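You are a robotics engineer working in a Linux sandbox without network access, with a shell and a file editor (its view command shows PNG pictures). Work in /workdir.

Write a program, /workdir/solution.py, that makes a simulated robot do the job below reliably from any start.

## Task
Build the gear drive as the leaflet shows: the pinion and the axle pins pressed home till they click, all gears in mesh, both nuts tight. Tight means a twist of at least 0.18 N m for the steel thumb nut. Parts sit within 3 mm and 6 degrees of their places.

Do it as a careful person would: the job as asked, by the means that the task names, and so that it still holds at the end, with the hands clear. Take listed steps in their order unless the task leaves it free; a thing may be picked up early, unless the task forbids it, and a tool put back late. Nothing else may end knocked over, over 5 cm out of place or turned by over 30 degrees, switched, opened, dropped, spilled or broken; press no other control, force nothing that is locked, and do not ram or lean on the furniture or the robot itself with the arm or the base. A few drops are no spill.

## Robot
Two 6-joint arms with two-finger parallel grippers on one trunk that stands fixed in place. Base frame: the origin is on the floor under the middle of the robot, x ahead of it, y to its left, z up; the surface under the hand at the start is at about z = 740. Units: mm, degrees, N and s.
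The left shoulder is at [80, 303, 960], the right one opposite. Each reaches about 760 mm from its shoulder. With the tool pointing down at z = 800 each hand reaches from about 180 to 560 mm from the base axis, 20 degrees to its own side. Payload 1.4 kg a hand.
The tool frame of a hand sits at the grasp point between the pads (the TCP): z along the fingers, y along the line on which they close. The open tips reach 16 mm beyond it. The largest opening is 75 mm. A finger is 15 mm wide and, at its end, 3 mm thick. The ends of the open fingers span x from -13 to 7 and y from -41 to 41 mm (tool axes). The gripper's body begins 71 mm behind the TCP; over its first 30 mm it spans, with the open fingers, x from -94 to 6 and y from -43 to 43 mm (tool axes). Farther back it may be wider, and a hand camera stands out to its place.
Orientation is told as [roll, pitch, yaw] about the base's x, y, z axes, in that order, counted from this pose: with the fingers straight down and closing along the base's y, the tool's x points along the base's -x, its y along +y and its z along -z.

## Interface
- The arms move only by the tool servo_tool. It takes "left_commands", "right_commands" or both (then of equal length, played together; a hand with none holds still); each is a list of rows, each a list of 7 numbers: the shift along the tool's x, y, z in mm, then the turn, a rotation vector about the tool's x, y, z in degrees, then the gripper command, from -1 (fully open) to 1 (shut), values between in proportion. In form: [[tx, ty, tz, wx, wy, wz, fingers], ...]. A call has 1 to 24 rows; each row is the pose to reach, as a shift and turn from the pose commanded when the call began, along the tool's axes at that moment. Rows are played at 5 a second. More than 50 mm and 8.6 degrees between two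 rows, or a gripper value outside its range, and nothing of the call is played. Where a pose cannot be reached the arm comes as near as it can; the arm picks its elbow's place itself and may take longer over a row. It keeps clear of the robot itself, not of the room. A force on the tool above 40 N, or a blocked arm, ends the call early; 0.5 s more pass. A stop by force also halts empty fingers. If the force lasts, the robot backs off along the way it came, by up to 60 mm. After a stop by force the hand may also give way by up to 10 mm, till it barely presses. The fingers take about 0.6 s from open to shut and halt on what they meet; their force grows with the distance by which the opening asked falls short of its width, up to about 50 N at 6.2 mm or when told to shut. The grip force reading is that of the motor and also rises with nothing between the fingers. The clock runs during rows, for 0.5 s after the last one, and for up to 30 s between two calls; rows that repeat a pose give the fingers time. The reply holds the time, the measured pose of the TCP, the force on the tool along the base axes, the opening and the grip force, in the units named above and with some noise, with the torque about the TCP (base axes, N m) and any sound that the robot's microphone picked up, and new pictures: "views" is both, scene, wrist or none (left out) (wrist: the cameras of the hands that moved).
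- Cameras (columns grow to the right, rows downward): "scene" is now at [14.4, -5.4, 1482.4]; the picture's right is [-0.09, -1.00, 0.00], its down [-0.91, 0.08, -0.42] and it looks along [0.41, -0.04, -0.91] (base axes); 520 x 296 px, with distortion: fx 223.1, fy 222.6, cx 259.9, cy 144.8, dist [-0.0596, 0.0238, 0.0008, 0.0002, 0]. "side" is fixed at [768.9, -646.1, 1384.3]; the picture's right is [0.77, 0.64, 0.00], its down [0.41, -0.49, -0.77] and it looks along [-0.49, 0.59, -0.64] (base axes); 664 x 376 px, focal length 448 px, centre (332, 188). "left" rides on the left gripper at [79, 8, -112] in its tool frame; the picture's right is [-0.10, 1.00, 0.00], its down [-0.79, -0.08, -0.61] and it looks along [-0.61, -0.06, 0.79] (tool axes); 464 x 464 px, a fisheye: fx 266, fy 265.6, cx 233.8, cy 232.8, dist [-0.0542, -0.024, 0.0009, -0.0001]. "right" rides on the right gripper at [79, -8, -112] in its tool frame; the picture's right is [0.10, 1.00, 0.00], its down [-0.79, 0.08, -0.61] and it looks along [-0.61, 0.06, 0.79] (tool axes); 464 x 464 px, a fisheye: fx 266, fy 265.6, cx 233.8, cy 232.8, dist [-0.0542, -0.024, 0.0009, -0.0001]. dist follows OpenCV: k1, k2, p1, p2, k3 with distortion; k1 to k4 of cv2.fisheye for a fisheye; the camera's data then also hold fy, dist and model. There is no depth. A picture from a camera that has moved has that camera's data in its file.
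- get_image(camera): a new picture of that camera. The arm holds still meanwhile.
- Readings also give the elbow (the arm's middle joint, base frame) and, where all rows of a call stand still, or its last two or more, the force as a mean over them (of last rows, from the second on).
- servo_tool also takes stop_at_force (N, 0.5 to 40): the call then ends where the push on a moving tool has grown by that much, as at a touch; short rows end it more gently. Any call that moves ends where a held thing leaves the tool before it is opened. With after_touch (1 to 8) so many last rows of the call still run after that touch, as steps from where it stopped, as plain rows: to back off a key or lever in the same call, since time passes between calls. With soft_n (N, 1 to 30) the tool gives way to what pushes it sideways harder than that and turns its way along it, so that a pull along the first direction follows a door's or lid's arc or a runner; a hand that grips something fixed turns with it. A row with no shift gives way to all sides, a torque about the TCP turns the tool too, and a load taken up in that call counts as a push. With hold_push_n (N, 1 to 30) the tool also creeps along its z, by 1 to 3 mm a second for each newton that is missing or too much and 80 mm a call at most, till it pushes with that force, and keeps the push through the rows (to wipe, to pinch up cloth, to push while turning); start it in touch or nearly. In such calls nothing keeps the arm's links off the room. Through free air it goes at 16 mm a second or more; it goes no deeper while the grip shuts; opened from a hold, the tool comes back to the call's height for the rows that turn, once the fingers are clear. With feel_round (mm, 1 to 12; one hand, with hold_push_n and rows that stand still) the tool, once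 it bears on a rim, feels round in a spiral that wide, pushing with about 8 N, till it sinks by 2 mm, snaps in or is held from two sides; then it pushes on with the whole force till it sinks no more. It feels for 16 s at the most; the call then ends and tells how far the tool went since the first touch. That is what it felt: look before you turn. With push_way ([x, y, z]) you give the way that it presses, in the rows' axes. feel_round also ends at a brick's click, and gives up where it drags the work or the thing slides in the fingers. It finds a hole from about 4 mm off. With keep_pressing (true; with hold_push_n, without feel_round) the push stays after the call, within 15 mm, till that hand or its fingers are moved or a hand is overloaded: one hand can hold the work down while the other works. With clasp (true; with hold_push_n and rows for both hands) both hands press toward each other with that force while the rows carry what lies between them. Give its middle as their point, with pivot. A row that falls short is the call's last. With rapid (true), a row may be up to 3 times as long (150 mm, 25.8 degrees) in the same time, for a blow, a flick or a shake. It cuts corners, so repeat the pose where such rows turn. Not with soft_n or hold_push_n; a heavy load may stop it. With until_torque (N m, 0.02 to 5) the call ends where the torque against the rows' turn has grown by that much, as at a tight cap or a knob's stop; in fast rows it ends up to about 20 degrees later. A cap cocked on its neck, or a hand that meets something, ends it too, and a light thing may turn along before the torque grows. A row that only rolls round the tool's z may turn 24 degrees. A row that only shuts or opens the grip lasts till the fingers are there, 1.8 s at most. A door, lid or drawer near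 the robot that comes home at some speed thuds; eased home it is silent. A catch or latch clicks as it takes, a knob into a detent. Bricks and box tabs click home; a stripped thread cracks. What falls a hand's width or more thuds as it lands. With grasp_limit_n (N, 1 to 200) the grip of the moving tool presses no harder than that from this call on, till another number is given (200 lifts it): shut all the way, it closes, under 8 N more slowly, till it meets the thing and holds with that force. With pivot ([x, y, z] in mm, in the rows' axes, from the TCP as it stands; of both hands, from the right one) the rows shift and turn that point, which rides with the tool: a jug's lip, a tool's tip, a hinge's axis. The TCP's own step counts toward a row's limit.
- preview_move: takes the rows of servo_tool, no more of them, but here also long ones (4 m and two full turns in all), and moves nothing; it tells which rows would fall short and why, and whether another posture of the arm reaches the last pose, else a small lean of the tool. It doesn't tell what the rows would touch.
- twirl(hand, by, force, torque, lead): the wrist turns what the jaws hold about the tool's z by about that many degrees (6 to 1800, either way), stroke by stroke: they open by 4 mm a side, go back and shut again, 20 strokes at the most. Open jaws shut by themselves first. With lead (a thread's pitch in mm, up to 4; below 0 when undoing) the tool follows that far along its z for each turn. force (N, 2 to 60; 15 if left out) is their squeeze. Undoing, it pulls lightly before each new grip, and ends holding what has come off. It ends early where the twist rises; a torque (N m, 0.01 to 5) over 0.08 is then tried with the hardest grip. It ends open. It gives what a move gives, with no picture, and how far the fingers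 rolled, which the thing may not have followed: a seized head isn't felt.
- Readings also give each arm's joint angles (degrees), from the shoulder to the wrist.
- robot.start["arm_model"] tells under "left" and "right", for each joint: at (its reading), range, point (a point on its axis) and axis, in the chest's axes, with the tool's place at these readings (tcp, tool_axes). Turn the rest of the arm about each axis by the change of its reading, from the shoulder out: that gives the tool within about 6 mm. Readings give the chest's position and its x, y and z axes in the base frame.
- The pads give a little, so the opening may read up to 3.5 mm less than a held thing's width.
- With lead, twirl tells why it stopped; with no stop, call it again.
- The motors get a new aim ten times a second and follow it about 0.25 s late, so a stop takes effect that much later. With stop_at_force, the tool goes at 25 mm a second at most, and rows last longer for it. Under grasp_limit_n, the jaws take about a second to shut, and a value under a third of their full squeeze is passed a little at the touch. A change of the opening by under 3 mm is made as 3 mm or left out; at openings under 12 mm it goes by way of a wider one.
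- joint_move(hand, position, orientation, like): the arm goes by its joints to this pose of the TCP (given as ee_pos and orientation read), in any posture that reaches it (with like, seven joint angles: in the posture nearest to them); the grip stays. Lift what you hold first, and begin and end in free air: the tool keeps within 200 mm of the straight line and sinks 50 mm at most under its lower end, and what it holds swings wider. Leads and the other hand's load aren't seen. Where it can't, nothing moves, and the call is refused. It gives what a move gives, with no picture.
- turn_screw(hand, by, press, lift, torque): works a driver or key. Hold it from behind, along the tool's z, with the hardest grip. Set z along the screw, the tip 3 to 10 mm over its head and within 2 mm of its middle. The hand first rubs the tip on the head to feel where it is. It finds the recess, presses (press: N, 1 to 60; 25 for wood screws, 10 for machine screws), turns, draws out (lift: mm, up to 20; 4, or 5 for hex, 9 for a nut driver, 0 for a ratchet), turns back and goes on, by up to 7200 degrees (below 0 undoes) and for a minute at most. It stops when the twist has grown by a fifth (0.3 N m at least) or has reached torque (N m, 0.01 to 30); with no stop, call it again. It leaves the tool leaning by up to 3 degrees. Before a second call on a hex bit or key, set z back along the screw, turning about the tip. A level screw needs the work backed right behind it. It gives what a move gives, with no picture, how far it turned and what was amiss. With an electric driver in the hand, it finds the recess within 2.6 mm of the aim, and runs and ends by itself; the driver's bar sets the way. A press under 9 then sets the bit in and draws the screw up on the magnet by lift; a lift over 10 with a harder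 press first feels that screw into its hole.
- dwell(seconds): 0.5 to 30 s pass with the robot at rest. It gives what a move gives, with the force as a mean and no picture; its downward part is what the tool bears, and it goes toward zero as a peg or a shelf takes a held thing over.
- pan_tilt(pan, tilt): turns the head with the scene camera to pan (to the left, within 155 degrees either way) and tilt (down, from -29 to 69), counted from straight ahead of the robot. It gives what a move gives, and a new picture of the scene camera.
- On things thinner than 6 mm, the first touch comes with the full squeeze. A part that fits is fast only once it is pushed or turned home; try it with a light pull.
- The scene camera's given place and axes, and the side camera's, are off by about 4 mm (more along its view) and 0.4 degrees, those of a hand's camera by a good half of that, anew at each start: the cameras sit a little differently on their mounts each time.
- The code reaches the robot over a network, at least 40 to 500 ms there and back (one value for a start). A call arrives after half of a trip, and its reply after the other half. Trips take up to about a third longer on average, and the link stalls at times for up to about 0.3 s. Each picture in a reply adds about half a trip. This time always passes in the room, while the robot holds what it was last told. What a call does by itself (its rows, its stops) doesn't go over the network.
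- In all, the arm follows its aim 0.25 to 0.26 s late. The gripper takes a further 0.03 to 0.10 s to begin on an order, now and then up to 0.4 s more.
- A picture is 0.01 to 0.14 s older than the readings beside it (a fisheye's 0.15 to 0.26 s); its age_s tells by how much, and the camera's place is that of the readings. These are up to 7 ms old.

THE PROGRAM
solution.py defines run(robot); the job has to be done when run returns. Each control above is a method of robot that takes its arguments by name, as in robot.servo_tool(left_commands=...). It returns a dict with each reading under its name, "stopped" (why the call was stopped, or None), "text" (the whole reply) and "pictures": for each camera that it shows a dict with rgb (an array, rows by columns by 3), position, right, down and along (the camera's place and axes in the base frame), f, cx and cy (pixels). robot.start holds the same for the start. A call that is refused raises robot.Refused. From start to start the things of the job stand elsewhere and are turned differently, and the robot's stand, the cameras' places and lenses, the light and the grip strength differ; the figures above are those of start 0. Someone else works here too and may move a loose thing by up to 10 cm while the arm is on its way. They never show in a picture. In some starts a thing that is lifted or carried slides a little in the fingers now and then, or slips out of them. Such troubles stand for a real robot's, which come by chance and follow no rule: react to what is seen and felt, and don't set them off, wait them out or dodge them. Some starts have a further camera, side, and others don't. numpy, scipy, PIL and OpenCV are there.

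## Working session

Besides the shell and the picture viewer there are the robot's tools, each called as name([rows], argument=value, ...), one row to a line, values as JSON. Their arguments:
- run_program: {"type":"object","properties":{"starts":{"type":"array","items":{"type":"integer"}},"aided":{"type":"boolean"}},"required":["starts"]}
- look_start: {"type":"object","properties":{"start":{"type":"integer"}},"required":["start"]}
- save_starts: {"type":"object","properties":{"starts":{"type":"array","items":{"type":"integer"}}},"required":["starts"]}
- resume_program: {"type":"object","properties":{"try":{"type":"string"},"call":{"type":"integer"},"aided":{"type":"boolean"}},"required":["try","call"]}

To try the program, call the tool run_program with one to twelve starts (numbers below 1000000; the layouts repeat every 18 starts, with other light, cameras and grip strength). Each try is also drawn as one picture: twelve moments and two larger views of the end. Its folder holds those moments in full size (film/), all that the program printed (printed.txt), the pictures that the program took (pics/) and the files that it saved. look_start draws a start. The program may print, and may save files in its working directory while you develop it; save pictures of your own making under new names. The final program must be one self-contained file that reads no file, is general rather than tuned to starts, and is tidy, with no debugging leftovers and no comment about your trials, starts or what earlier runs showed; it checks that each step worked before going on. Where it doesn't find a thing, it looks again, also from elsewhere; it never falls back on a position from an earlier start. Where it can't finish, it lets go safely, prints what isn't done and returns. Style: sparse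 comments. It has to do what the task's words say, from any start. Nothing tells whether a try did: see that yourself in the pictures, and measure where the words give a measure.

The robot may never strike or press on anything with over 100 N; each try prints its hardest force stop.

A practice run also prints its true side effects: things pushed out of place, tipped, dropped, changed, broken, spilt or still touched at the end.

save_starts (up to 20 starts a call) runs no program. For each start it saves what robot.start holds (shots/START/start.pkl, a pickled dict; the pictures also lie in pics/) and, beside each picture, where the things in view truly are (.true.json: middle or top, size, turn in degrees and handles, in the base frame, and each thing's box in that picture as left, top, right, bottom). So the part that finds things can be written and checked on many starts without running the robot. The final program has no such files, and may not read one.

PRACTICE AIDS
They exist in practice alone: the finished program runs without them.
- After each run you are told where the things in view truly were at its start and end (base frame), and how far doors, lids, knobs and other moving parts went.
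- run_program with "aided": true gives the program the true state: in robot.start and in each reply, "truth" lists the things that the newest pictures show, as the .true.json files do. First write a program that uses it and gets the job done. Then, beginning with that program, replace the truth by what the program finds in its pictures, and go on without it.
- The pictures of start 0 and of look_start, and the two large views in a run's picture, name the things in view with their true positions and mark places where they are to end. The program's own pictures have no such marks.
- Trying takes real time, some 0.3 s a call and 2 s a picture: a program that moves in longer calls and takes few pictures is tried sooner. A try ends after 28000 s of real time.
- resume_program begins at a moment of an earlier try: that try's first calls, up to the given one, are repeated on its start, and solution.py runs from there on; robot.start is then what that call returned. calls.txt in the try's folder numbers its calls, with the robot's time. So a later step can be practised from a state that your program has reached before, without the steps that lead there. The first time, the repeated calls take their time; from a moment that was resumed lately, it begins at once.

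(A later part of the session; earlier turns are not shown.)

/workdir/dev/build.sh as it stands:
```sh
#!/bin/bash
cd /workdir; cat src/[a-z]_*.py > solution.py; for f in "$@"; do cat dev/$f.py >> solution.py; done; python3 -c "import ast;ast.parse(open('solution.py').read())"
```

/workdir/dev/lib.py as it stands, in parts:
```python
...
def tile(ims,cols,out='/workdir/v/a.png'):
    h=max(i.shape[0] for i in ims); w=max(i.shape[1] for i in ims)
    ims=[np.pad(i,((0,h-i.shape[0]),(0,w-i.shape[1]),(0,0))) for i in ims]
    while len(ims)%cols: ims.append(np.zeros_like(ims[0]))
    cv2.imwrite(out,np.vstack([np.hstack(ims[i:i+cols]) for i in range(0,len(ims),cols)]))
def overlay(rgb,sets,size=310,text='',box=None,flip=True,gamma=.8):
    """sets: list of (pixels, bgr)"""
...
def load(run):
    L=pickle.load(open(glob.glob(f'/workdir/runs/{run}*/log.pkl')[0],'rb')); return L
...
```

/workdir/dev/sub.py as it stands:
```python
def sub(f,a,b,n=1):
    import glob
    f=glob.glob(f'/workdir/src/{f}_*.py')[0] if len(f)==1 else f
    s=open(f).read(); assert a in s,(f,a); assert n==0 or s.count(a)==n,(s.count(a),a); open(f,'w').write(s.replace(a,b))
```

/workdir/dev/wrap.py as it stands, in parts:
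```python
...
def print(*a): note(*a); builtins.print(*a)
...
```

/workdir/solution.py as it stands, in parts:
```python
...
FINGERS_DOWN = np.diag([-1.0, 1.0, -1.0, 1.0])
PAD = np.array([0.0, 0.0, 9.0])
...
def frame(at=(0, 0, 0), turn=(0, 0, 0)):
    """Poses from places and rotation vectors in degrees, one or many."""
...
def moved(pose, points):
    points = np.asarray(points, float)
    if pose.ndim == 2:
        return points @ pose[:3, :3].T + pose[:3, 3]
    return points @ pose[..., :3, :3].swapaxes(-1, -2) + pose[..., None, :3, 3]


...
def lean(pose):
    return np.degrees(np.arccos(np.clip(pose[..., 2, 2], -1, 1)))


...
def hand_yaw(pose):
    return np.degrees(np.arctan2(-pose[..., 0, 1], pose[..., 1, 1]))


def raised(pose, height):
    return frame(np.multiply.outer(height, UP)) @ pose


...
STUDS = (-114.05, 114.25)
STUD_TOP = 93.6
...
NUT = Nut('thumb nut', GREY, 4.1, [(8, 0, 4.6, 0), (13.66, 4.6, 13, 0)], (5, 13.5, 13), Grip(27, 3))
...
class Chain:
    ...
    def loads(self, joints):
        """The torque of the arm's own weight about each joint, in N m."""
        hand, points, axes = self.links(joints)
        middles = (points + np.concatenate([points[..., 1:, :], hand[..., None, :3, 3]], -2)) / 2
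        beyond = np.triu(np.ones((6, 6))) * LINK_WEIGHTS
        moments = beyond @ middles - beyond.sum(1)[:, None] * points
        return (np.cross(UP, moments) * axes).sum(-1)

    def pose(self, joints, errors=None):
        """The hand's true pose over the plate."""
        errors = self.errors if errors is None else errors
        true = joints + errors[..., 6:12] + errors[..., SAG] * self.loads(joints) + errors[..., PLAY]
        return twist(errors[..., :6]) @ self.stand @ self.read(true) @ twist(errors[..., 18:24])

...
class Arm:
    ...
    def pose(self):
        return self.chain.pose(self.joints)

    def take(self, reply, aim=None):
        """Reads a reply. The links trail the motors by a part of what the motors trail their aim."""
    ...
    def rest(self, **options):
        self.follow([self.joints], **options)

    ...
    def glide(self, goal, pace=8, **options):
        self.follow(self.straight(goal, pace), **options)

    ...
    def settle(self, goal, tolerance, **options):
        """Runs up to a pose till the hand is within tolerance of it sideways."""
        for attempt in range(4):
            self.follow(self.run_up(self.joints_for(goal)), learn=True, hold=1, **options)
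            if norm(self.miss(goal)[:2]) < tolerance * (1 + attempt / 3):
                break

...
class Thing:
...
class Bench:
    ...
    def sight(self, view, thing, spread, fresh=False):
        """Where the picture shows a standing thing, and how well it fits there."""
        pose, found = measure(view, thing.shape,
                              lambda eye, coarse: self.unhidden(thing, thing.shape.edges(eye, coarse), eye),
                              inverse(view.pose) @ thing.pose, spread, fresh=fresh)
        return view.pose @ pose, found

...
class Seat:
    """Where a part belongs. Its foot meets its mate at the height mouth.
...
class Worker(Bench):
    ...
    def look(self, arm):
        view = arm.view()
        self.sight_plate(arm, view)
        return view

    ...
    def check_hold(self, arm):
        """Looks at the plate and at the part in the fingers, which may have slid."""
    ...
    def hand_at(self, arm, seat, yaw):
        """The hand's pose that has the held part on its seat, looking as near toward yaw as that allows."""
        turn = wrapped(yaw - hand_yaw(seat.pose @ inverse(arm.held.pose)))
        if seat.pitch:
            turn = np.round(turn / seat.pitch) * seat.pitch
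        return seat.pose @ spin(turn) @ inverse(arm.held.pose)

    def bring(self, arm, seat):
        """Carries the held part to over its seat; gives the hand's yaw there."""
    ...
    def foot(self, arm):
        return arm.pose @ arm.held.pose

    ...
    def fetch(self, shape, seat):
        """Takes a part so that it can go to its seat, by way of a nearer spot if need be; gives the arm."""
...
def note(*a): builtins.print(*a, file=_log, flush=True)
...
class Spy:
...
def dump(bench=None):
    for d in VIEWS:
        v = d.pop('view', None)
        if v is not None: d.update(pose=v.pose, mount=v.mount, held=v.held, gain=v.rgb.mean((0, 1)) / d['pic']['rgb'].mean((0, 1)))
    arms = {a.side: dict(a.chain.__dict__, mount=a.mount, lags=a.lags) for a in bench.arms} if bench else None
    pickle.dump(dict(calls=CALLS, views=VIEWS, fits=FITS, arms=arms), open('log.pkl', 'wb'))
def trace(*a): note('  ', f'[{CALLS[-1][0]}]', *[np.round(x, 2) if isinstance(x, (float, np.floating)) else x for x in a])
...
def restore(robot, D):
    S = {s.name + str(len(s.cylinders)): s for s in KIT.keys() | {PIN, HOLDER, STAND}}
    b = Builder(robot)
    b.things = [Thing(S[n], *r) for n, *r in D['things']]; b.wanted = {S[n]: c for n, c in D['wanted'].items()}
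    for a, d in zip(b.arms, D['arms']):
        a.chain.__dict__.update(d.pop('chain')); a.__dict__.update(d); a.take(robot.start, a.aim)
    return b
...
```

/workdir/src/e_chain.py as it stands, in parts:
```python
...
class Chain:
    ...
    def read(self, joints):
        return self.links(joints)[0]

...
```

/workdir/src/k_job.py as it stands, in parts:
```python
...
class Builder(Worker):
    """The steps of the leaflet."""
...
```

run_program(starts=[0,4,5,9])

```text
start 0: the program crashed; ended at 95 s after 29 calls; force stops 0; side effects: none; picture: runs/015_start0/film.png
truly, at the start (base frame, mm): red gear motor middle [278.0, -335.0, 767.0], turned -74.0 degrees; yellow spacer middle [171.0, 101.0, 755.0], turned -55.0 degrees; yellow gear middle [451.0, 53.0, 765.0], turned -70.0 degrees; orange spacer middle [543.0, -79.0, 759.0], turned -168.0 degrees; orange gear middle [292.0, 261.0, 761.0], turned -123.0 degrees; blue spacer middle [252.0, 40.0, 763.0], turned 8.0 degrees; blue gear middle [444.0, -84.0, 757.0], turned 132.0 degrees; black sleeve middle [480.0, 185.0, 779.0], turned 30.0 degrees; black sleeve middle [258.0, 123.0, 779.0], turned 178.0 degrees; bridge bar middle [220.0, -110.0, 764.0], turned -90.0 degrees; white pinion middle [494.0, -274.0, 758.0], turned -71.0 degrees; axle pin middle [340.0, -310.0, 783.0], turned -90.0 degrees; axle pin middle [340.0, -360.0, 783.0], turned -90.0 degrees; axle pin middle [340.0, -410.0, 783.0], turned -90.0 degrees; steel thumb nut middle [406.0, -423.0, 755.0], turned 0.0 degrees; steel thumb nut middle [240.0, -448.0, 755.0], turned 70.0 degrees
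truly, at the end (base frame, mm): red gear motor middle [278.0, -335.0, 767.0], turned -74.0 degrees; yellow spacer middle [171.0, 101.0, 755.0], turned -55.0 degrees; yellow gear middle [451.0, 53.0, 765.0], turned -70.0 degrees; orange spacer middle [543.0, -79.0, 759.0], turned -168.0 degrees; orange gear middle [292.0, 261.0, 761.0], turned -123.0 degrees; blue spacer middle [252.0, 40.0, 763.0], turned 8.0 degrees; blue gear middle [444.0, -84.0, 757.0], turned 132.0 degrees; black sleeve middle [480.0, 185.0, 779.0], turned 30.0 degrees; black sleeve middle [258.0, 123.0, 779.0], turned 178.0 degrees; bridge bar middle [220.0, -110.0, 764.0], turned -90.0 degrees; white pinion middle [494.0, -274.0, 758.0], turned -71.0 degrees; axle pin middle [340.0, -310.0, 783.0], turned -90.0 degrees; axle pin middle [340.0, -360.0, 783.0], turned -90.0 degrees; axle pin middle [340.0, -410.0, 783.0], turned -90.0 degrees; steel thumb nut middle [406.0, -423.0, 755.0], turned 0.0 degrees; steel thumb nut middle [240.0, -448.0, 755.0], turned 70.0 degrees
Traceback (most recent call last):
  File "solution.py", line 1671, in run
    b.prepare(); note([(t.shape.name, t.pose[:2, 3].round().tolist()) for t in b.things])
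    ~~~~~~~~~^^
  File "solution.py", line 1322, in prepare
    self.calibrate(arm)
    ~~~~~~~~~~~~~~^^^^^
  File "solution.py", line 1250, in calibrate
    self.travel(arm, goal, look=True, opening=75)
    ~~~~~~~~~~~^^^^^^^^^^^^^^^^^^^^^^^^^^^^^^^^^^
  File "solution.py", line 1124, in travel
    arm.follow(up[1:] + list(up[-1] + shares * (down[-1] - up[-1])) + down[-2::-1] + list(ending[1:]),
    ~~~~~~~~~~^^^^^^^^^^^^^^^^^^^^^^^^^^^^^^^^^^^^^^^^^^^^^^^^^^^^^^^^^^^^^^^^^^^^^^^^^^^^^^^^^^^^^^^^
  File "solution.py", line 802, in follow
    self.play(commands, **options)
    ~~~~~~~~~^^^^^^^^^^^^^^^^^^^^^
  File "solution.py", line 784, in play
    self.jump(self.motors)
    ~~~~~~~~~^^^^^^^^^^^^^
  File "solution.py", line 760, in jump
    self.take(self.robot.joint_move(hand=self.side, position=pose[:3, 3].tolist(),
              ~~~~~~~~~~~~~~~~~~~~~^^^^^^^^^^^^^^^^^^^^^^^^^^^^^^^^^^^^^^^^^^^^^^^
  File "solution.py", line 1628, in f
    r = getattr(s.robot, name)(**kw); s.n += 1; s.t = r.get('time_s', s.t)
Refused: it found no way there; nothing moved

start 4: the program ran to its end; ended at 260 s after 85 calls; force stops 0; side effects: none; picture: runs/015_start4/film.png
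truly, at the start (base frame, mm): red gear motor middle [386.0, -363.0, 767.0], turned 148.0 degrees; yellow spacer middle [241.0, 368.0, 755.0], turned 148.0 degrees; yellow gear middle [404.0, 396.0, 765.0], turned -153.0 degrees; orange spacer middle [271.0, -3.0, 759.0], turned 116.0 degrees; orange gear middle [425.0, 224.0, 761.0], turned 141.0 degrees; blue spacer middle [470.0, 314.0, 763.0], turned -160.0 degrees; blue gear middle [514.0, 109.0, 757.0], turned -142.0 degrees; black sleeve middle [301.0, 437.0, 779.0], turned -46.0 degrees; black sleeve middle [412.0, 139.0, 779.0], turned -140.0 degrees; bridge bar middle [220.0, 40.0, 764.0], turned -90.0 degrees; white pinion middle [418.0, 34.0, 758.0], turned -58.0 degrees; axle pin middle [340.0, -160.0, 783.0], turned -90.0 degrees; axle pin middle [340.0, -210.0, 783.0], turned -90.0 degrees; axle pin middle [340.0, -260.0, 783.0], turned -90.0 degrees; steel thumb nut middle [185.0, -144.0, 755.0], turned -29.0 degrees; steel thumb nut middle [539.0, -192.0, 755.0], turned -101.0 degrees
truly, at the end (base frame, mm): red gear motor middle [340.0, -22.0, 779.0], turned -91.0 degrees; yellow spacer middle [241.0, 368.0, 755.0], turned 148.0 degrees; yellow gear middle [404.0, 396.0, 765.0], turned -153.0 degrees; orange spacer middle [271.0, -3.0, 759.0], turned 116.0 degrees; orange gear middle [425.0, 224.0, 761.0], turned 141.0 degrees; blue spacer middle [470.0, 314.0, 763.0], turned -160.0 degrees; blue gear middle [514.0, 109.0, 757.0], turned -142.0 degrees; black sleeve middle [301.0, 437.0, 779.0], turned -46.0 degrees; black sleeve middle [412.0, 139.0, 779.0], turned -140.0 degrees; bridge bar middle [220.0, 40.0, 764.0], turned -90.0 degrees; white pinion middle [340.0, 3.0, 796.0], turned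 -73.0 degrees; axle pin middle [340.0, -160.0, 783.0], turned -90.0 degrees; axle pin middle [344.0, -192.0, 783.0], turned -91.0 degrees; axle pin middle [340.0, -260.0, 783.0], turned -90.0 degrees; steel thumb nut middle [185.0, -144.0, 755.0], turned -29.0 degrees; steel thumb nut middle [539.0, -192.0, 755.0], turned -101.0 degrees
axle pin 1 the right arm was stopped: stopped in row 9 (right hand): the held thing left the tool; the commanded pose is now the measured one

start 5: the program ran to its end; ended at 620 s after 219 calls; force stops 0; side effects: none; picture: runs/015_start5/film.png
truly, at the start (base frame, mm): red gear motor middle [254.0, -323.0, 767.0], turned -155.0 degrees; yellow spacer middle [437.0, 71.0, 755.0], turned -130.0 degrees; yellow gear middle [354.0, 349.0, 765.0], turned 142.0 degrees; orange spacer middle [533.0, 213.0, 759.0], turned -53.0 degrees; orange gear middle [282.0, 225.0, 761.0], turned -115.0 degrees; blue spacer middle [280.0, 315.0, 763.0], turned 47.0 degrees; blue gear middle [459.0, 330.0, 757.0], turned 66.0 degrees; black sleeve middle [500.0, 138.0, 779.0], turned -165.0 degrees; black sleeve middle [172.0, 137.0, 779.0], turned 39.0 degrees; bridge bar middle [220.0, 40.0, 764.0], turned -90.0 degrees; white pinion middle [537.0, -99.0, 758.0], turned 134.0 degrees; axle pin middle [340.0, -160.0, 783.0], turned -90.0 degrees; axle pin middle [340.0, -210.0, 783.0], turned -90.0 degrees; axle pin middle [340.0, -260.0, 783.0], turned -90.0 degrees; steel thumb nut middle [383.0, -355.0, 755.0], turned -51.0 degrees; steel thumb nut middle [203.0, -227.0, 755.0], turned 12.0 degrees
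truly, at the end (base frame, mm): red gear motor middle [340.0, -21.0, 779.0], turned -90.0 degrees; yellow spacer middle [340.0, 41.0, 781.0], turned 140.0 degrees; yellow gear middle [354.0, 349.0, 765.0], turned 142.0 degrees; orange spacer middle [340.0, 77.0, 785.0], turned -37.0 degrees; orange gear middle [282.0, 225.0, 761.0], turned -115.0 degrees; blue spacer middle [340.0, 114.0, 789.0], turned -14.0 degrees; blue gear middle [459.0, 330.0, 757.0], turned 66.0 degrees; black sleeve middle [500.0, 138.0, 779.0], turned -165.0 degrees; black sleeve middle [172.0, 137.0, 779.0], turned 39.0 degrees; bridge bar middle [220.0, 40.0, 764.0], turned -90.0 degrees; white pinion middle [340.0, 4.0, 796.0], turned -136.0 degrees; axle pin middle [340.0, 41.0, 795.0], turned -84.0 degrees; axle pin middle [340.0, 77.0, 795.0], turned -95.0 degrees; axle pin middle [340.0, 114.0, 795.0], turned -60.0 degrees; steel thumb nut middle [383.0, -355.0, 755.0], turned -51.0 degrees; steel thumb nut middle [203.0, -227.0, 755.0], turned 12.0 degrees
the yellow gear the yellow gear is not where it was

start 9: the program ran to its end; ended at 912 s after 321 calls; force stops 0; side effects: none; picture: runs/015_start9/film.png
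truly, at the start (base frame, mm): red gear motor middle [271.0, -174.0, 767.0], turned -21.0 degrees; yellow spacer middle [523.0, 192.0, 755.0], turned 40.0 degrees; yellow gear middle [522.0, 107.0, 765.0], turned 69.0 degrees; orange spacer middle [312.0, 51.0, 759.0], turned -32.0 degrees; orange gear middle [361.0, 253.0, 761.0], turned -101.0 degrees; blue spacer middle [352.0, 391.0, 763.0], turned -141.0 degrees; blue gear middle [420.0, 392.0, 757.0], turned -125.0 degrees; black sleeve middle [506.0, 302.0, 779.0], turned 95.0 degrees; black sleeve middle [418.0, 291.0, 779.0], turned -66.0 degrees; bridge bar middle [270.0, 40.0, 764.0], turned -90.0 degrees; white pinion middle [528.0, -284.0, 758.0], turned -111.0 degrees; axle pin middle [390.0, -160.0, 783.0], turned -90.0 degrees; axle pin middle [390.0, -210.0, 783.0], turned -90.0 degrees; axle pin middle [390.0, -260.0, 783.0], turned -90.0 degrees; steel thumb nut middle [334.0, -258.0, 755.0], turned -60.0 degrees; steel thumb nut middle [475.0, -13.0, 755.0], turned -151.0 degrees
truly, at the end (base frame, mm): red gear motor middle [389.0, -21.0, 779.0], turned -91.0 degrees; yellow spacer middle [389.0, 41.0, 781.0], turned 109.0 degrees; yellow gear middle [390.0, 40.0, 803.0], turned -22.0 degrees; orange spacer middle [389.0, 77.0, 785.0], turned -32.0 degrees; orange gear middle [389.0, 77.0, 807.0], turned -75.0 degrees; blue spacer middle [390.0, 114.0, 789.0], turned 150.0 degrees; blue gear middle [389.0, 114.0, 811.0], turned -165.0 degrees; black sleeve middle [389.0, 154.0, 791.0], turned -125.0 degrees; black sleeve middle [389.0, -74.0, 791.0], turned 69.0 degrees; bridge bar middle [389.0, 41.0, 823.0], turned -90.0 degrees; white pinion middle [390.0, 4.0, 796.0], turned -52.0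 degrees; axle pin middle [390.0, 77.0, 795.0], turned -76.0 degrees; axle pin middle [390.0, 41.0, 795.0], turned -96.0 degrees; axle pin middle [390.0, 114.0, 795.0], turned 130.0 degrees; steel thumb nut middle [334.0, -258.0, 755.0], turned -60.0 degrees; steel thumb nut middle [475.0, -13.0, 755.0], turned -151.0 degrees
```

```bash
cd /workdir; cat > dev/lg.sh <<'E'
#!/bin/bash
# log without the fit lines
grep -v '^     fit' /workdir/runs/$1*/log.txt | grep -v '^\[(' | cut -c1-${2:-150}
E
chmod +x dev/lg.sh; echo == 0; dev/lg.sh 015_start0 260 | tail; echo == 4; dev/lg.sh 015_start4 200| head -30; echo == 9; dev/lg.sh 015_start9
```

```text
== 0
   [28] right hand out of reach, approached as far as the arm can: row 2 (row 2: the arm would meet the robot's body; short by 9.0 mm and 3.0 degrees)
== 4
STEP the motor 128.2 35
   [35] plan motor 8.4 right 180 0
   [48] insert 0 [ 0.52 -0.4  -8.84] 0.14 [-0.89 -0.37  3.28]
   [49] home 3 [ 1.   -1.01  1.49] 0.29 [ 1.49 -1.45 -0.87] 
   [50] home 6 [-0.06 -0.72 -0.5 ] 0.29 [-0.67  0.63  5.51] 
   [50] home [-0.06 -0.72 -0.5 ] 0.29 [-0.67  0.63  5.51] 
   [53] released [ 0.79 -0.35 -0.27] 0.16 0.92
STEP the pinion 181.6 53
   [53] plan pinion 14.46 left 105 0
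   [68] insert 0 [-0.33 -0.23 -7.66] 0.39 [ 0.27 -0.07  3.71]
   [69] home 10 [-0.19 -0.12  1.29] 0.37 [1.02 1.12 4.28] 
   [70] home 17 [-0.25 -0.48  1.6 ] 0.5 [ 0.26  0.65 13.27] 
   [71] heard: snap
   [71] home 24 [ 0.32 -1.35  1.34] 0.53 [ 0.01  0.29 19.82] snap
   [71] home [ 0.32 -1.35  1.34] 0.53 [ 0.01  0.29 19.82] snap
   [74] released [-0.02  0.01  0.28] 53.15 0.79
STEP axle pin 1 233.3 74
   [74] plan axle pin 5.14 right 75 0
   [84] stopped in row 9 (right hand): the held thing left the tool; the commanded pose is now the measured one
TROUBLE the right arm was stopped: stopped in row 9 (right hand): the held thing left the tool; the commanded pose is now the measured one
axle pin 1 the right arm was stopped: stopped in row 9 (right hand): the held thing left the tool; the commanded pose is now the measured one
Traceback (most recent call last):
  File "solution.py", line 1675, in run
    try: step(); break
         ~~~~^^
  File "solution.py", line 1590, in fit_pin
    self.place(STOOD_PIN, Seat(frame((SOCKETS[k], 0, DECK)), SOCKET_TOP), PRESSES, True)
    ~~~~~~~~~~^^^^^^^^^^^^^^^^^^^^^^^^^^^^^^^^^^^^^^^^^^^^^^^^^^^^^^^^^^^^^^^^^^^^^^^^^^
  File "solution.py", line 1578, in place
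    yaw = self.insert(arm, seat, 1.5 if shape is STOOD_PIN else 4)
== 9
STEP the motor 128.4 34
   [34] plan motor 35.16 left 0 8
   [52] insert 0 [ 0.77 -0.25 -8.23] 0.35 [-0.24  0.23  3.05]
   [53] home 3 [-0.08 -0.26 -0.04] 0.05 [-1.61 -1.34  0.07] 
   [53] home [-0.08 -0.26 -0.04] 0.05 [-1.61 -1.34  0.07] 
   [56] released [-0.17 -0.31  0.1 ] -0.55 0.91
STEP the pinion 195.6 56
   [56] plan pinion 9.83 right 30 0
   [73] insert 0 [-0.72  0.82  0.95] 0.13 [-0.8   0.8   7.69]
   [78] insert 1 [-0.58  1.31  1.05] 0.19 [-1.06  1.81  9.81]
   [82] insert 2 [ 0.31  0.13 -8.11] 0.2 [ 0.2  -0.34  2.56]
   [83] home 10 [0.11 0.27 1.06] 0.16 [-1.15  1.37  5.85] 
   [84] home 17 [ 0.38 -0.73  0.29] 0.34 [-0.29  0.47 13.24] 
   [85] heard: snap
   [85] home 24 [-1.42 -1.86 -1.29] 0.38 [-1.83  1.18 21.2 ] snap
   [85] home [-1.42 -1.86 -1.29] 0.38 [-1.83  1.18 21.2 ] snap
   [88] released [ 0.28  0.02 -0.11] 112.03 0.72
STEP axle pin 1 275.4 88
   [88] plan axle pin 10.97 right 75 0
   [100] insert 0 [-0.48 -0.56 -5.9 ] 0.21 [ 0.37 -0.71  1.88]
   [101] home 10 [-0.62  0.32  3.91] 0.22 [0.12 1.11 4.65] 
   [102] heard: snap
   [102] home 17 [-0.9   0.12 -0.98] 0.11 [-1.18  1.48 13.35] snap
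   [102] home [-0.9   0.12 -0.98] 0.11 [-1.18  1.48 13.35] snap
   [105] released [-0.06  0.02 -0.44] -4.81 0.73
STEP axle pin 2 319.5 105
   [105] plan axle pin 19.27 right 60 0
   [119] insert 0 [ 1.32 -4.13  4.02] 0.48 [-2.16  1.4   5.43]
   [125] insert 1 [-0.52  0.07 -4.7 ] 0.24 [-2.1   2.96  3.37]
   [126] heard: snap
   [126] home 10 [-1.13 -0.41  4.32] 0.36 [-0.37  0.6   4.85] snap
   [126] home [-1.13 -0.41  4.32] 0.36 [-0.37  0.6   4.85] snap
   [129] released [-0.07  0.04  1.19] 9.96 0.23
STEP axle pin 3 381.8 129
   [129] plan axle pin 28.44 right 30 -8
   [142] insert 0 [ 0.13 -0.05 -6.77] 0.28 [-1.64  0.97  4.04]
   [143] home 10 [0.08 0.   5.59] 0.22 [-2.34 -0.21  6.54] 
   [144] heard: snap
   [144] home 17 [-0.77  1.18  1.06] 0.5 [-2.49  0.56 14.64] snap
   [144] home [-0.77  1.18  1.06] 0.5 [-2.49  0.56 14.64] snap
   [147] released [-0.03 -0.01  0.41] -139.84 0.74
STEP the yellow spacer 431.8 147
   [147] plan yellow spacer 18.33 left 0 0
   [166] insert 0 [ 0.49  0.05 -7.76] 0.1 [-0.25  0.    0.8 ]
   [167] home 3 [0.52 0.09 2.4 ] 0.22 [-0.61  0.07  0.96] 
   [168] home 6 [-0.35 -0.22  0.13] 0.21 [-0.66 -0.93  4.8 ] 
   [168] home [-0.35 -0.22  0.13] 0.21 [-0.66 -0.93  4.8 ] 
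   [171] released [-0.11  0.05 -0.33] 70.27 0.74
STEP the orange spacer 496.0 171
   [171] plan orange spacer 24.25 left 0 0
   [185] insert 0 [-0.09 -0.17 -9.45] 0.3 [ 0.12 -0.29  0.77]
   [186] home 3 [ 0.09 -0.44  0.41] 0.07 [-0.25  0.06  0.66] 
   [186] home [ 0.09 -0.44  0.41] 0.07 [-0.25  0.06  0.66] 
   [189] released [ 0.   -0.11  0.74] -0.04 0.74
STEP the blue spacer 546.2 189
   [189] plan blue spacer 9.91 left 75 0
   [204] insert 0 [ 0.15  0.35 -9.93] 0.44 [-0.08 -0.15  1.21]
   [205] home 3 [0.63 0.09 0.63] 0.25 [-0.16 -0.01  0.4 ] 
   [205] home [0.63 0.09 0.63] 0.25 [-0.16 -0.01  0.4 ] 
   [208] released [-0.    0.19  0.09] -74.89 0.49
STEP the yellow gear 598.2 208
   [208] plan yellow gear 22.51 left 180 0
   [229] insert 0 [ 0.47  0.22 -9.63] 0.08 [-0.5  -0.03  0.49]
   [230] home 3 [0.29 0.24 0.86] 0.07 [-0.15  0.23  1.72] 
   [231] home 6 [0.3  0.07 0.77] 0.03 [0.2  0.64 5.72] 
   [232] home [-0.78  0.11  0.78] 0.12 [-0.05 -0.35  8.29] 
   [235] released [ 0.11 -0.02  0.63] -112.58 0.76
STEP the orange gear 674.3 235
   [235] plan orange gear 11.52 left 60 0
   [247] insert 0 [ 0.06 -0.42 -9.35] 0.38 [-0.01 -0.05  0.46]
   [248] home 3 [0.82 0.04 2.59] 0.27 [-0.31  0.04  0.74] 
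   [249] home 6 [ 0.29 -0.14  0.53] 0.12 [-0.26 -0.33  5.19] 
   [249] home [ 0.29 -0.14  0.53] 0.12 [-0.26 -0.33  5.19] 
   [252] released [-0.07  0.03  0.17] 14.9 0.75
STEP the blue gear 717.0 252
   [252] plan blue gear 7.97 left 45 0
   [264] insert 0 [ 0.01 -0.14 -9.63] 0.43 [0.36 0.01 0.34]
   [265] home 3 [-0.01 -0.19  0.06] 0.25 [-0.16  0.03  1.58] 
   [265] home [-0.01 -0.19  0.06] 0.25 [-0.16  0.03  1.58] 
   [268] released [-0.01 -0.01  0.82] 174.77 0.74
STEP sleeve 1 758.6 268
   [268] plan sleeve 18.79 left 30 0
   [280] insert 0 [ 0.85  0.26 -9.  ] 0.41 [-0.57  0.08  0.71]
   [281] home 3 [-0.15  0.41  0.4 ] 0.31 [0.09 0.08 2.42] 
   [281] home [-0.15  0.41  0.4 ] 0.31 [0.09 0.08 2.42] 
   [284] released [-0.02 -0.02  0.74] 139.78 0.54
STEP sleeve 2 806.3 284
   [284] plan sleeve 27.6 left 30 -16
   [299] insert 0 [-0.01 -0.   -9.83] 0.18 [-0.02 -0.15  0.79]
   [300] home 3 [-0.25 -0.26  0.11] 0.4 [-0.54 -0.46  1.7 ] 
   [300] home [-0.25 -0.26  0.11] 0.4 [-0.54 -0.46  1.7 ] 
   [303] released [-0.11 -0.32  0.95] 130.4 0.87
STEP the bridge bar 863.9 303
   [303] plan bridge bar 8.28 left 0 0
   [316] insert 0 [-0.31 -0.58 -9.15] 0.24 [-0.2  -0.02 -0.15]
   [317] home 3 [-0.24 -0.18  0.72] 0.23 [-0.28 -0.02  1.82] 
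   [318] home 6 [-0.53  0.11  0.58] 0.25 [0.6  0.45 6.92] 
   [318] home [-0.53  0.11  0.58] 0.25 [0.6  0.45 6.92] 
   [321] released [-0.01 -0.34  0.61] 0.0 0.99
```

```bash
cd /workdir && dev/lg.sh 015_start5 | awk '/yellow spacer/{f=1} f' | head -50; awk '/STEP the yellow gear/{f=1} f' runs/015_start5/log.txt | head -40 | cut -c1-130
```

```text
STEP the yellow spacer 423.6 144
   [144] plan yellow spacer 14.67 left 90 0
   [165] insert 0 [ 0.02 -0.46 -9.21] 0.19 [-0.   -0.14  0.79]
   [166] home 3 [ 0.15 -0.39  1.49] 0.13 [-0.15  0.17  0.61] 
   [167] home 6 [-0.27 -0.    0.47] 0.12 [0.31 0.08 5.56] 
   [167] home [-0.27 -0.    0.47] 0.12 [0.31 0.08 5.56] 
   [170] released [ 0.01 -0.02  0.63] -89.89 0.76
STEP the orange spacer 491.9 170
   [170] plan orange spacer 21.13 left 345 0
   [183] insert 0 [ 0.55  0.22 -8.63] 0.14 [0.19 0.13 0.55]
   [184] home 3 [0.18 0.16 0.45] 0.16 [-0.36  0.23  0.79] 
   [184] home [0.18 0.16 0.45] 0.16 [-0.36  0.23  0.79] 
   [187] released [0.01 0.24 0.86] 14.8 0.48
STEP the blue spacer 537.1 187
   [187] plan blue spacer 9.94 left 60 0
   [202] insert 0 [ 0.18 -0.18 -9.72] 0.41 [-0.41  0.2   0.86]
   [203] home 3 [ 0.65 -0.32  0.12] 0.25 [-0.13 -0.03  0.97] 
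   [203] home [ 0.65 -0.32  0.12] 0.25 [-0.13 -0.03  0.97] 
   [206] released [0.01 0.05 1.17] -59.48 0.71
STEP the yellow gear 586.7 206
   [206] plan yellow gear 11.63 left 30 0
TROUBLE the yellow gear is not where it was
STEP the yellow gear 596.2 210
   [211] plan yellow gear 11.63 left 30 0
TROUBLE the yellow gear is not where it was
STEP the yellow gear 611.7 215
   [215] plan yellow gear 11.63 left 30 0
TROUBLE the yellow gear is not where it was
the yellow gear the yellow gear is not where it was
Traceback (most recent call last):
  File "solution.py", line 1675, in run
    try: step(); break
         ~~~~^^
  File "solution.py", line 1598, in fit_gear
    self.driver = self.place(GEARS[k], Seat(pose, DECK + PIN.height, 360 / 26))
                  ~~~~~~~~~~^^^^^^^^^^^^^^^^^^^^^^^^^^^^^^^^^^^^^^^^^^^^^^^^^^^
  File "solution.py", line 1577, in place
    arm = self.fetch(shape, seat)
  File "solution.py", line 1557, in fetch
    self.pick(grasp)
    ~~~~~~~~~^^^^^^^
  File "solution.py", line 1423, in pick
    raise Trouble(f'the {shape.name} is not where it was')
<run_path>.Trouble: the yellow gear is not where it was

STEP the yellow gear 586.7 206
   [206] plan yellow gear 11.63 left 30 0
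     fit v80 sight_plate  41/41 [-0.19 -0.03  0.12  0.02 -0.08  0.  ] sd [0.49 0.48 0.51 0.08 0.1  0.11]
     fit v80 measure  95/243 [ 0.2  -0.93  0.   -0.06  0.    0.  ] sd [0.2  0.31 0.66 0.19 0.19 3.  ]
     fit v80 measure  183/222 [ 0.17 -0.67 -0.07  0.02  0.02  0.03] sd [0.14 0.26 0.64 0.18 0.18 0.35]
     fit v80 measure  172/289 [ 1.45  0.57  0.13 -0.    0.   -0.  ] sd [0.52 0.2  0.65 0.2  0.19 3.  ]
     fit v80 measure  223/263 [ 1.47  0.4   0.24 -0.01 -0.02 -0.26] sd [0.53 0.18 0.66 0.2  0.2  0.52]
     fit v81 sight_plate  0/1 [0. 0. 0. 0. 0. 0.] sd [0.56 0.51 0.57 0.1  0.13 0.12]
     fit v81 measure  81/227 [-1.18  0.46 -0.06 -0.01 -0.01 -0.  ] sd [0.3  0.23 0.61 0.19 0.19 3.  ]
     fit v81 measure  70/237 [-1.01  1.02  0.13 -0.01 -0.   -0.74] sd [0.39 0.23 0.64 0.19 0.2  0.71]
     fit v81 measure  69/228 [ 2.83  1.01 -0.01 -0.01 -0.   -0.  ] sd [0.31 0.22 0.61 0.19 0.2  3.  ]
     fit v81 measure  80/238 [ 3.38  1.17  0.14  0.01 -0.01 -0.23] sd [0.34 0.21 0.64 0.19 0.2  0.45]
TROUBLE the yellow gear is not where it was
STEP the yellow gear 596.2 210
     fit v82 sight_plate  190/223 [ 0.14  0.05 -0.05 -0.   -0.02 -0.01] sd [0.46 0.47 0.55 0.12 0.08 0.08]
     fit v82 measure  173/243 [ 0.77  0.48 -0.03  0.01 -0.02  0.  ] sd [0.21 0.22 0.68 0.19 0.19 3.  ]
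     fit v82 measure  177/223 [ 0.59  0.23 -0.   -0.01  0.01  0.04] sd [0.2  0.21 0.69 0.19 0.19 0.47]
     fit v82 measure  178/248 [-0.12 -0.59 -0.08  0.    0.01  0.  ] sd [0.3  0.21 0.68 0.19 0.2  3.  ]
     fit v82 measure  158/210 [-0.07 -0.56 -0.05  0.01 -0.02  0.18] sd [0.29 0.22 0.69 0.2  0.2  0.51]
     fit v82 measure  177/274 [-0.48 -0.26 -0.07 -0.02  0.01 -0.  ] sd [0.43 0.3  0.68 0.2  0.2  3.  ]
     fit v82 measure  182/265 [-0.26 -0.14  0.03 -0.   -0.01 -0.06] sd [0.43 0.29 0.69 0.2  0.2  0.67]
   [211] plan yellow gear 11.63 left 30 0
     fit v83 sight_plate  47/54 [ 0.1  -0.02 -0.01 -0.    0.02  0.01] sd [0.51 0.48 0.52 0.08 0.1  0.12]
     fit v83 measure  89/243 [ 0.07 -0.   -0.03 -0.04  0.   -0.  ] sd [0.28 0.22 0.66 0.19 0.19 3.  ]
     fit v83 measure  176/222 [-0.03  0.08 -0.05 -0.    0.02 -0.1 ] sd [0.25 0.16 0.65 0.19 0.19 0.36]
     fit v84 sight_plate  0/1 [0. 0. 0. 0. 0. 0.] sd [0.57 0.51 0.57 0.09 0.13 0.13]
     fit v84 measure  83/228 [-2.1  -0.11  0.12  0.01 -0.01 -0.  ] sd [0.25 0.28 0.6  0.19 0.2  3.  ]
     fit v84 measure  97/237 [-0.68 -0.02  0.01  0.    0.03  3.62] sd [0.32 0.28 0.63 0.19 0.19 0.62]
     fit v84 measure  84/229 [ 3.08 -0.22  0.16 -0.01  0.02 -0.  ] sd [0.29 0.22 0.6  0.19 0.2  3.  ]
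     fit v84 measure  107/236 [ 1.64  0.14  0.02 -0.01 -0.02  3.87] sd [0.37 0.2  0.63 0.19 0.19 0.58]
TROUBLE the yellow gear is not where it was
STEP the yellow gear 611.7 215
   [215] plan yellow gear 11.63 left 30 0
     fit v85 sight_plate  42/42 [-0.04 -0.01  0.03  0.01 -0.02  0.  ] sd [0.5  0.48 0.52 0.08 0.1  0.12]
     fit v85 measure  86/244 [-1.01  0.24 -0.19  0.03 -0.    0.  ] sd [0.31 0.19 0.66 0.19 0.19 3.  ]
     fit v85 measure  182/222 [-1.09  0.21 -0.    0.   -0.01 -0.21] sd [0.26 0.14 0.65 0.18 0.19 0.35]
     fit v86 sight_plate  0/0 [0. 0. 0. 0. 0. 0.] sd [0.56 0.51 0.57 0.09 0.13 0.13]
     fit v86 measure  76/228 [ 0.98  2.19  0.03 -0.02  0.   -0.  ] sd [0.17 0.34 0.61 0.2  0.2  3.  ]
     fit v86 measure  75/234 [ 0.42  1.12  0.03  0.   -0.02  2.86] sd [0.16 0.41 0.63 0.2  0.19 0.73]
     fit v86 measure  76/227 [ 2.92  0.68  0.04 -0.02  0.02 -0.  ] sd [0.3  0.22 0.61 0.2  0.2  3.  ]
```

```bash
cd /workdir && python3 - <<'E'
import sys; sys.argv=['x']
exec(open('/workdir/dev/lib.py').read())
L=load('015_start4')
for n,name,kw,r in L['calls'][-6:]:
    print(n,name,len(kw.get('right_commands',[])),r['right_ee_pos'],r['right_opening'],r['right_grasp_force'],r['right_ft_force'],r.get('heard'))
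c=L['calls'][-2]; print(np.array(c[2]['right_commands'])[:12].round(1))
ims=[]
L=load('015_start5')
for n,k in ((80,1),(81,0),(81,1),(84,1)):
    f=[f for f in L['fits'] if f['n']==n and f['who']=='measure'][k]; d=L['views'][n]; rgb=d['pic']['rgb']*d['gain']
    ims.append(overlay(rgb,[(f['px'][f['hits']],(0,255,0)),(f['px'][~f['hits']],(0,0,255))],size=400,text=f"v{n} {f['hits'].sum()}/{len(f['hits'])}"))
im=cv2.imread('runs/015_start4/film.png'); print(im.shape)
ims.append(cv2.resize(im[600:,760:1160],(400,400))); ims.append(cv2.resize(im[700:900,320:520],(400,400)))
tile(ims,3)
E
```

```text
80 servo_tool 2 [338.9, -204.5, 840.3] 18.2 0.0 [0.4, 0.1, 0.6] None
81 servo_tool 14 [338.9, -204.3, 810.1] 18.2 0.0 [0.4, -0.7, 1.0] None
82 servo_tool 4 [338.9, -204.5, 810.4] 6.6 58.8 [0.7, 0.4, 1.4] None
83 servo_tool 10 [334.9, -205.4, 830.8] 6.6 58.7 [0.0, -0.3, -1.4] None
84 servo_tool 14 [356.5, -122.0, 913.4] 0.0 43.2 [-0.5, -1.7, -0.2] None
85 joint_move 0 [356.5, -122.0, 914.0] 0.0 43.0 [0.3, 0.5, 0.0] None
[[  2.9  -1.3 -18.1   0.3   0.9  -0.2   1. ]
 [  2.2  -0.2 -38.2   0.3   0.9  -0.2   1. ]
 [  1.5   0.9 -58.3   0.3   0.9  -0.2   1. ]
 [  0.8   2.  -78.3   0.3   0.9  -0.2   1. ]
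 [  2.2   9.4 -67.7   2.6   2.1   0.1   1. ]
 [ -0.7  31.  -67.6   2.4   2.1  -1.1   1. ]
 [ -1.7  65.  -66.3   2.2   2.   -3.    1. ]
 [ -0.1  86.3 -65.    2.    2.   -4.2   1. ]
 [  3.3 107.7 -63.3   1.9   2.   -5.4   1. ]
 [  8.8 130.4 -61.    1.7   2.   -6.6   1. ]
 [ 16.3 152.9 -58.4   1.5   2.   -7.8   1. ]
 [ 25.2 173.7 -55.6   1.3   2.   -9.    1. ]]
(1000, 1280, 3)
```

View /workdir/v/a.png

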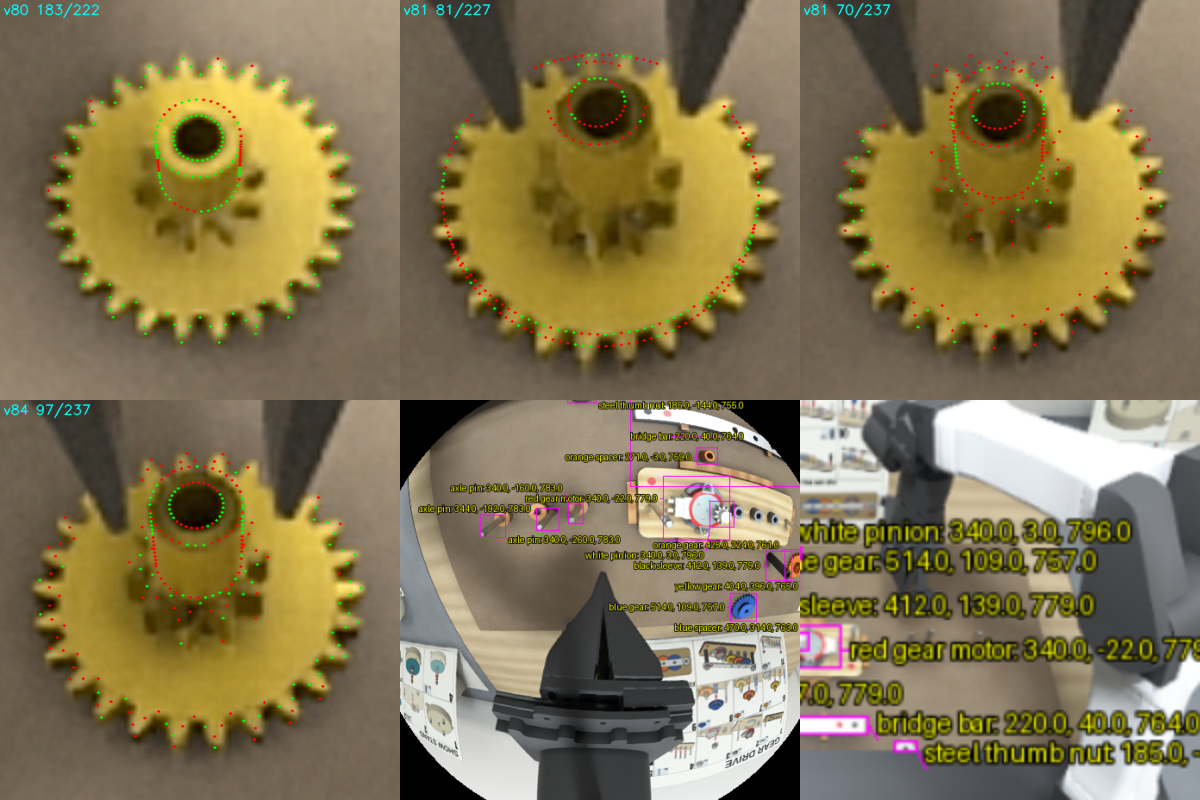

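```bash
cd /workdir && ls runs/015_start9 && tail -2 runs/015_start9/calls.txt | cut -c1-100 && cat > dev/res.sh <<'E'
#!/bin/bash
# res.sh statefile experiment : builds a solution that starts from a saved state
cd /workdir; dev/build.sh wrap; python3 -c "
import base64,zlib;print('import base64,zlib\nSTATE=pickle.loads(zlib.decompress(base64.b64decode(%r)))'%base64.b64encode(zlib.compress(open('$1','rb').read())))" >> solution.py; cat dev/$2.py >> solution.py
E
chmod +x dev/res.sh
cat > dev/n1.py <<'E'
def run(robot):
    robot = Spy(robot); b = restore(robot, STATE)
    try:
        seat = Seat(frame((STUDS[1], 0, 76.6)), STUD_TOP)
        arm = b.fetch(NUT, seat)
        yaw = b.bring(arm, seat); b.check_hold(arm)
        arm.settle(raised(b.hand_at(arm, seat, yaw), 22), 0.6); b.check_hold(arm)
        for d in (12, 8, 4):
            arm.glide(raised(b.hand_at(arm, seat, yaw), d), 1.4, look=True); b.check_hold(arm)
            trace('down', d, b.foot(arm)[:3, 3], arm.force, arm.joints, yaw)
        nut = Thing(NUT, frame((STUDS[1], 0, b.foot(arm)[2, 3])), True)
        arm.rest(); arm.held = None
        for k in range(4):
            r = robot.twirl(hand=arm.side, by=360, lead=1.25, torque=0.25); arm.take(r); note(r['text'][:400])
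            trace('after', moved(arm.pose, PAD), hand_yaw(arm.pose), lean(arm.pose @ FINGERS_DOWN), arm.opening, arm.force)
            arm.reply = robot.get_image(camera=arm.side)
            seen, found = b.sight(b.look(arm), nut, (0.3, 0.3, 3, 0.2, 0.2, 1)); trace('nut', seen[:3, 3], found.share)
            nut.pose[2, 3] = seen[2, 3]
    except Trouble as e: print(e); note(traceback.format_exc())
    finally: dump(b)
E
dev/res.sh runs/015_start9/state.pkl n1
```

```text
calls.txt
film
film.png
log.pkl
log.txt
pics
printed.txt
solution.py
state.pkl
320 908.7 s servo_tool
321 911.5 s servo_tool
```

resume_program(try="015_start9", call=321)

```text
start 9: the program crashed; ended at 912 s after 0 calls; force stops 0; side effects: none; picture: runs/016_start9/film.png
truly, at the start (base frame, mm): red gear motor middle [271.0, -174.0, 767.0], turned -21.0 degrees; yellow spacer middle [523.0, 192.0, 755.0], turned 40.0 degrees; yellow gear middle [522.0, 107.0, 765.0], turned 69.0 degrees; orange spacer middle [312.0, 51.0, 759.0], turned -32.0 degrees; orange gear middle [361.0, 253.0, 761.0], turned -101.0 degrees; blue spacer middle [352.0, 391.0, 763.0], turned -141.0 degrees; blue gear middle [420.0, 392.0, 757.0], turned -125.0 degrees; black sleeve middle [506.0, 302.0, 779.0], turned 95.0 degrees; black sleeve middle [418.0, 291.0, 779.0], turned -66.0 degrees; bridge bar middle [270.0, 40.0, 764.0], turned -90.0 degrees; white pinion middle [528.0, -284.0, 758.0], turned -111.0 degrees; axle pin middle [390.0, -160.0, 783.0], turned -90.0 degrees; axle pin middle [390.0, -210.0, 783.0], turned -90.0 degrees; axle pin middle [390.0, -260.0, 783.0], turned -90.0 degrees; steel thumb nut middle [334.0, -258.0, 755.0], turned -60.0 degrees; steel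 thumb nut middle [475.0, -13.0, 755.0], turned -151.0 degrees
truly, at the end (base frame, mm): red gear motor middle [389.0, -21.0, 779.0], turned -91.0 degrees; yellow spacer middle [389.0, 41.0, 781.0], turned 109.0 degrees; yellow gear middle [390.0, 40.0, 803.0], turned -22.0 degrees; orange spacer middle [389.0, 77.0, 785.0], turned -32.0 degrees; orange gear middle [389.0, 77.0, 807.0], turned -75.0 degrees; blue spacer middle [390.0, 114.0, 789.0], turned 150.0 degrees; blue gear middle [389.0, 114.0, 811.0], turned -165.0 degrees; black sleeve middle [389.0, 154.0, 791.0], turned -125.0 degrees; black sleeve middle [389.0, -74.0, 791.0], turned 69.0 degrees; bridge bar middle [389.0, 41.0, 823.0], turned -90.0 degrees; white pinion middle [390.0, 4.0, 796.0], turned -52.0 degrees; axle pin middle [390.0, 77.0, 795.0], turned -76.0 degrees; axle pin middle [390.0, 41.0, 795.0], turned -96.0 degrees; axle pin middle [390.0, 114.0, 795.0], turned 130.0 degrees; steel thumb nut middle [334.0, -258.0, 755.0], turned -60.0 degrees; steel thumb nut middle [475.0, -13.0, 755.0], turned -151.0 degrees
Traceback (most recent call last):
  File "solution.py", line 1671, in run
    robot = Spy(robot); b = restore(robot, STATE)
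                            ~~~~~~~^^^^^^^^^^^^^^
  File "solution.py", line 1663, in restore
    b = Builder(robot)
  File "solution.py", line 1073, in __init__
    self.arms = [Arm(robot, 'left'), Arm(robot, 'right')]
                                     ~~~^^^^^^^^^^^^^^^^
  File "solution.py", line 728, in __init__
    self.mount = inverse(self.chain.read(self.joints)) @ View(robot.start['pictures'][side]).pose
                                                              ~~~~~~~~~~~~~~~~~~~~~~~^^^^^^
KeyError: 'right'
```

```bash
cd /workdir && python3 - <<'E'
exec(open('dev/sub.py').read())
sub('dev/wrap.py',"    b = Builder(robot)\n","    robot.start = dict(robot.start, pictures={s: dict(rgb=np.zeros((4, 4, 3)), f=1, cx=0, cy=0, right=(1, 0, 0), down=(0, 1, 0), along=(0, 0, 1), position=(0, 0, 0)) for s in ('left', 'right')})\n    b = Builder(robot)\n")
E
dev/res.sh runs/015_start9/state.pkl n1
```

```text
(no output)
```

resume_program(try="015_start9", call=321)

```text
start 9: the program crashed; ended at 912 s after 0 calls; force stops 0; side effects: none; picture: runs/017_start9/film.png
truly, at the start (base frame, mm): red gear motor middle [271.0, -174.0, 767.0], turned -21.0 degrees; yellow spacer middle [523.0, 192.0, 755.0], turned 40.0 degrees; yellow gear middle [522.0, 107.0, 765.0], turned 69.0 degrees; orange spacer middle [312.0, 51.0, 759.0], turned -32.0 degrees; orange gear middle [361.0, 253.0, 761.0], turned -101.0 degrees; blue spacer middle [352.0, 391.0, 763.0], turned -141.0 degrees; blue gear middle [420.0, 392.0, 757.0], turned -125.0 degrees; black sleeve middle [506.0, 302.0, 779.0], turned 95.0 degrees; black sleeve middle [418.0, 291.0, 779.0], turned -66.0 degrees; bridge bar middle [270.0, 40.0, 764.0], turned -90.0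 degrees; white pinion middle [528.0, -284.0, 758.0], turned -111.0 degrees; axle pin middle [390.0, -160.0, 783.0], turned -90.0 degrees; axle pin middle [390.0, -210.0, 783.0], turned -90.0 degrees; axle pin middle [390.0, -260.0, 783.0], turned -90.0 degrees; steel thumb nut middle [334.0, -258.0, 755.0], turned -60.0 degrees; steel thumb nut middle [475.0, -13.0, 755.0], turned -151.0 degrees
truly, at the end (base frame, mm): red gear motor middle [389.0, -21.0, 779.0], turned -91.0 degrees; yellow gear middle [390.0, 40.0, 803.0], turned -22.0 degrees; orange gear middle [389.0, 77.0, 807.0], turned -75.0 degrees; blue gear middle [389.0, 114.0, 811.0], turned -165.0 degrees; black sleeve middle [389.0, 154.0, 791.0], turned -125.0 degrees; black sleeve middle [389.0, -74.0, 791.0], turned 69.0 degrees; bridge bar middle [389.0, 41.0, 823.0], turned -90.0 degrees; white pinion middle [390.0, 4.0, 796.0], turned -52.0 degrees; axle pin middle [390.0, 77.0, 795.0], turned -76.0 degrees; axle pin middle [390.0, 41.0, 795.0], turned -96.0 degrees; axle pin middle [390.0, 114.0, 795.0], turned 130.0 degrees; steel thumb nut middle [334.0, -258.0, 755.0], turned -60.0 degrees; steel thumb nut middle [475.0, -13.0, 755.0], turned -151.0 degrees; long plywood base middle [390.0, 40.0, 796.0], turned -90.0 degrees; gear drive board middle [390.0, 40.0, 751.0], turned -90.0 degrees; gear drive leaflet middle [729.0, 80.0, 873.0], turned -86.0 degrees
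Traceback (most recent call last):
  File "solution.py", line 1675, in run
    arm = b.fetch(NUT, seat)
  File "solution.py", line 1555, in fetch
    trace('plan', shape.name, grasp.cost, grasp.arm and grasp.arm.side, grasp.yaw, grasp.tilt)
    ~~~~~^^^^^^^^^^^^^^^^^^^^^^^^^^^^^^^^^^^^^^^^^^^^^^^^^^^^^^^^^^^^^^^^^^^^^^^^^^^^^^^^^^^^^
  File "solution.py", line 1656, in trace
    def trace(*a): note('  ', f'[{CALLS[-1][0]}]', *[np.round(x, 2) if isinstance(x, (float, np.floating)) else x for x in a])
                                  ~~~~~^^^^
IndexError: list index out of range
```

```bash
cd /workdir && dev/lg.sh 017 420
```

```text
(no output)
```

```bash
cd /workdir && sed -i 's/f.\[{CALLS\[-1\]\[0\]}\]./f"[{len(CALLS)}]"/' dev/wrap.py && grep -n "def trace" dev/wrap.py && dev/res.sh runs/015_start9/state.pkl n1
```

```text
44:def trace(*a): note('  ', f"[{len(CALLS)}]", *[np.round(x, 2) if isinstance(x, (float, np.floating)) else x for x in a])
```

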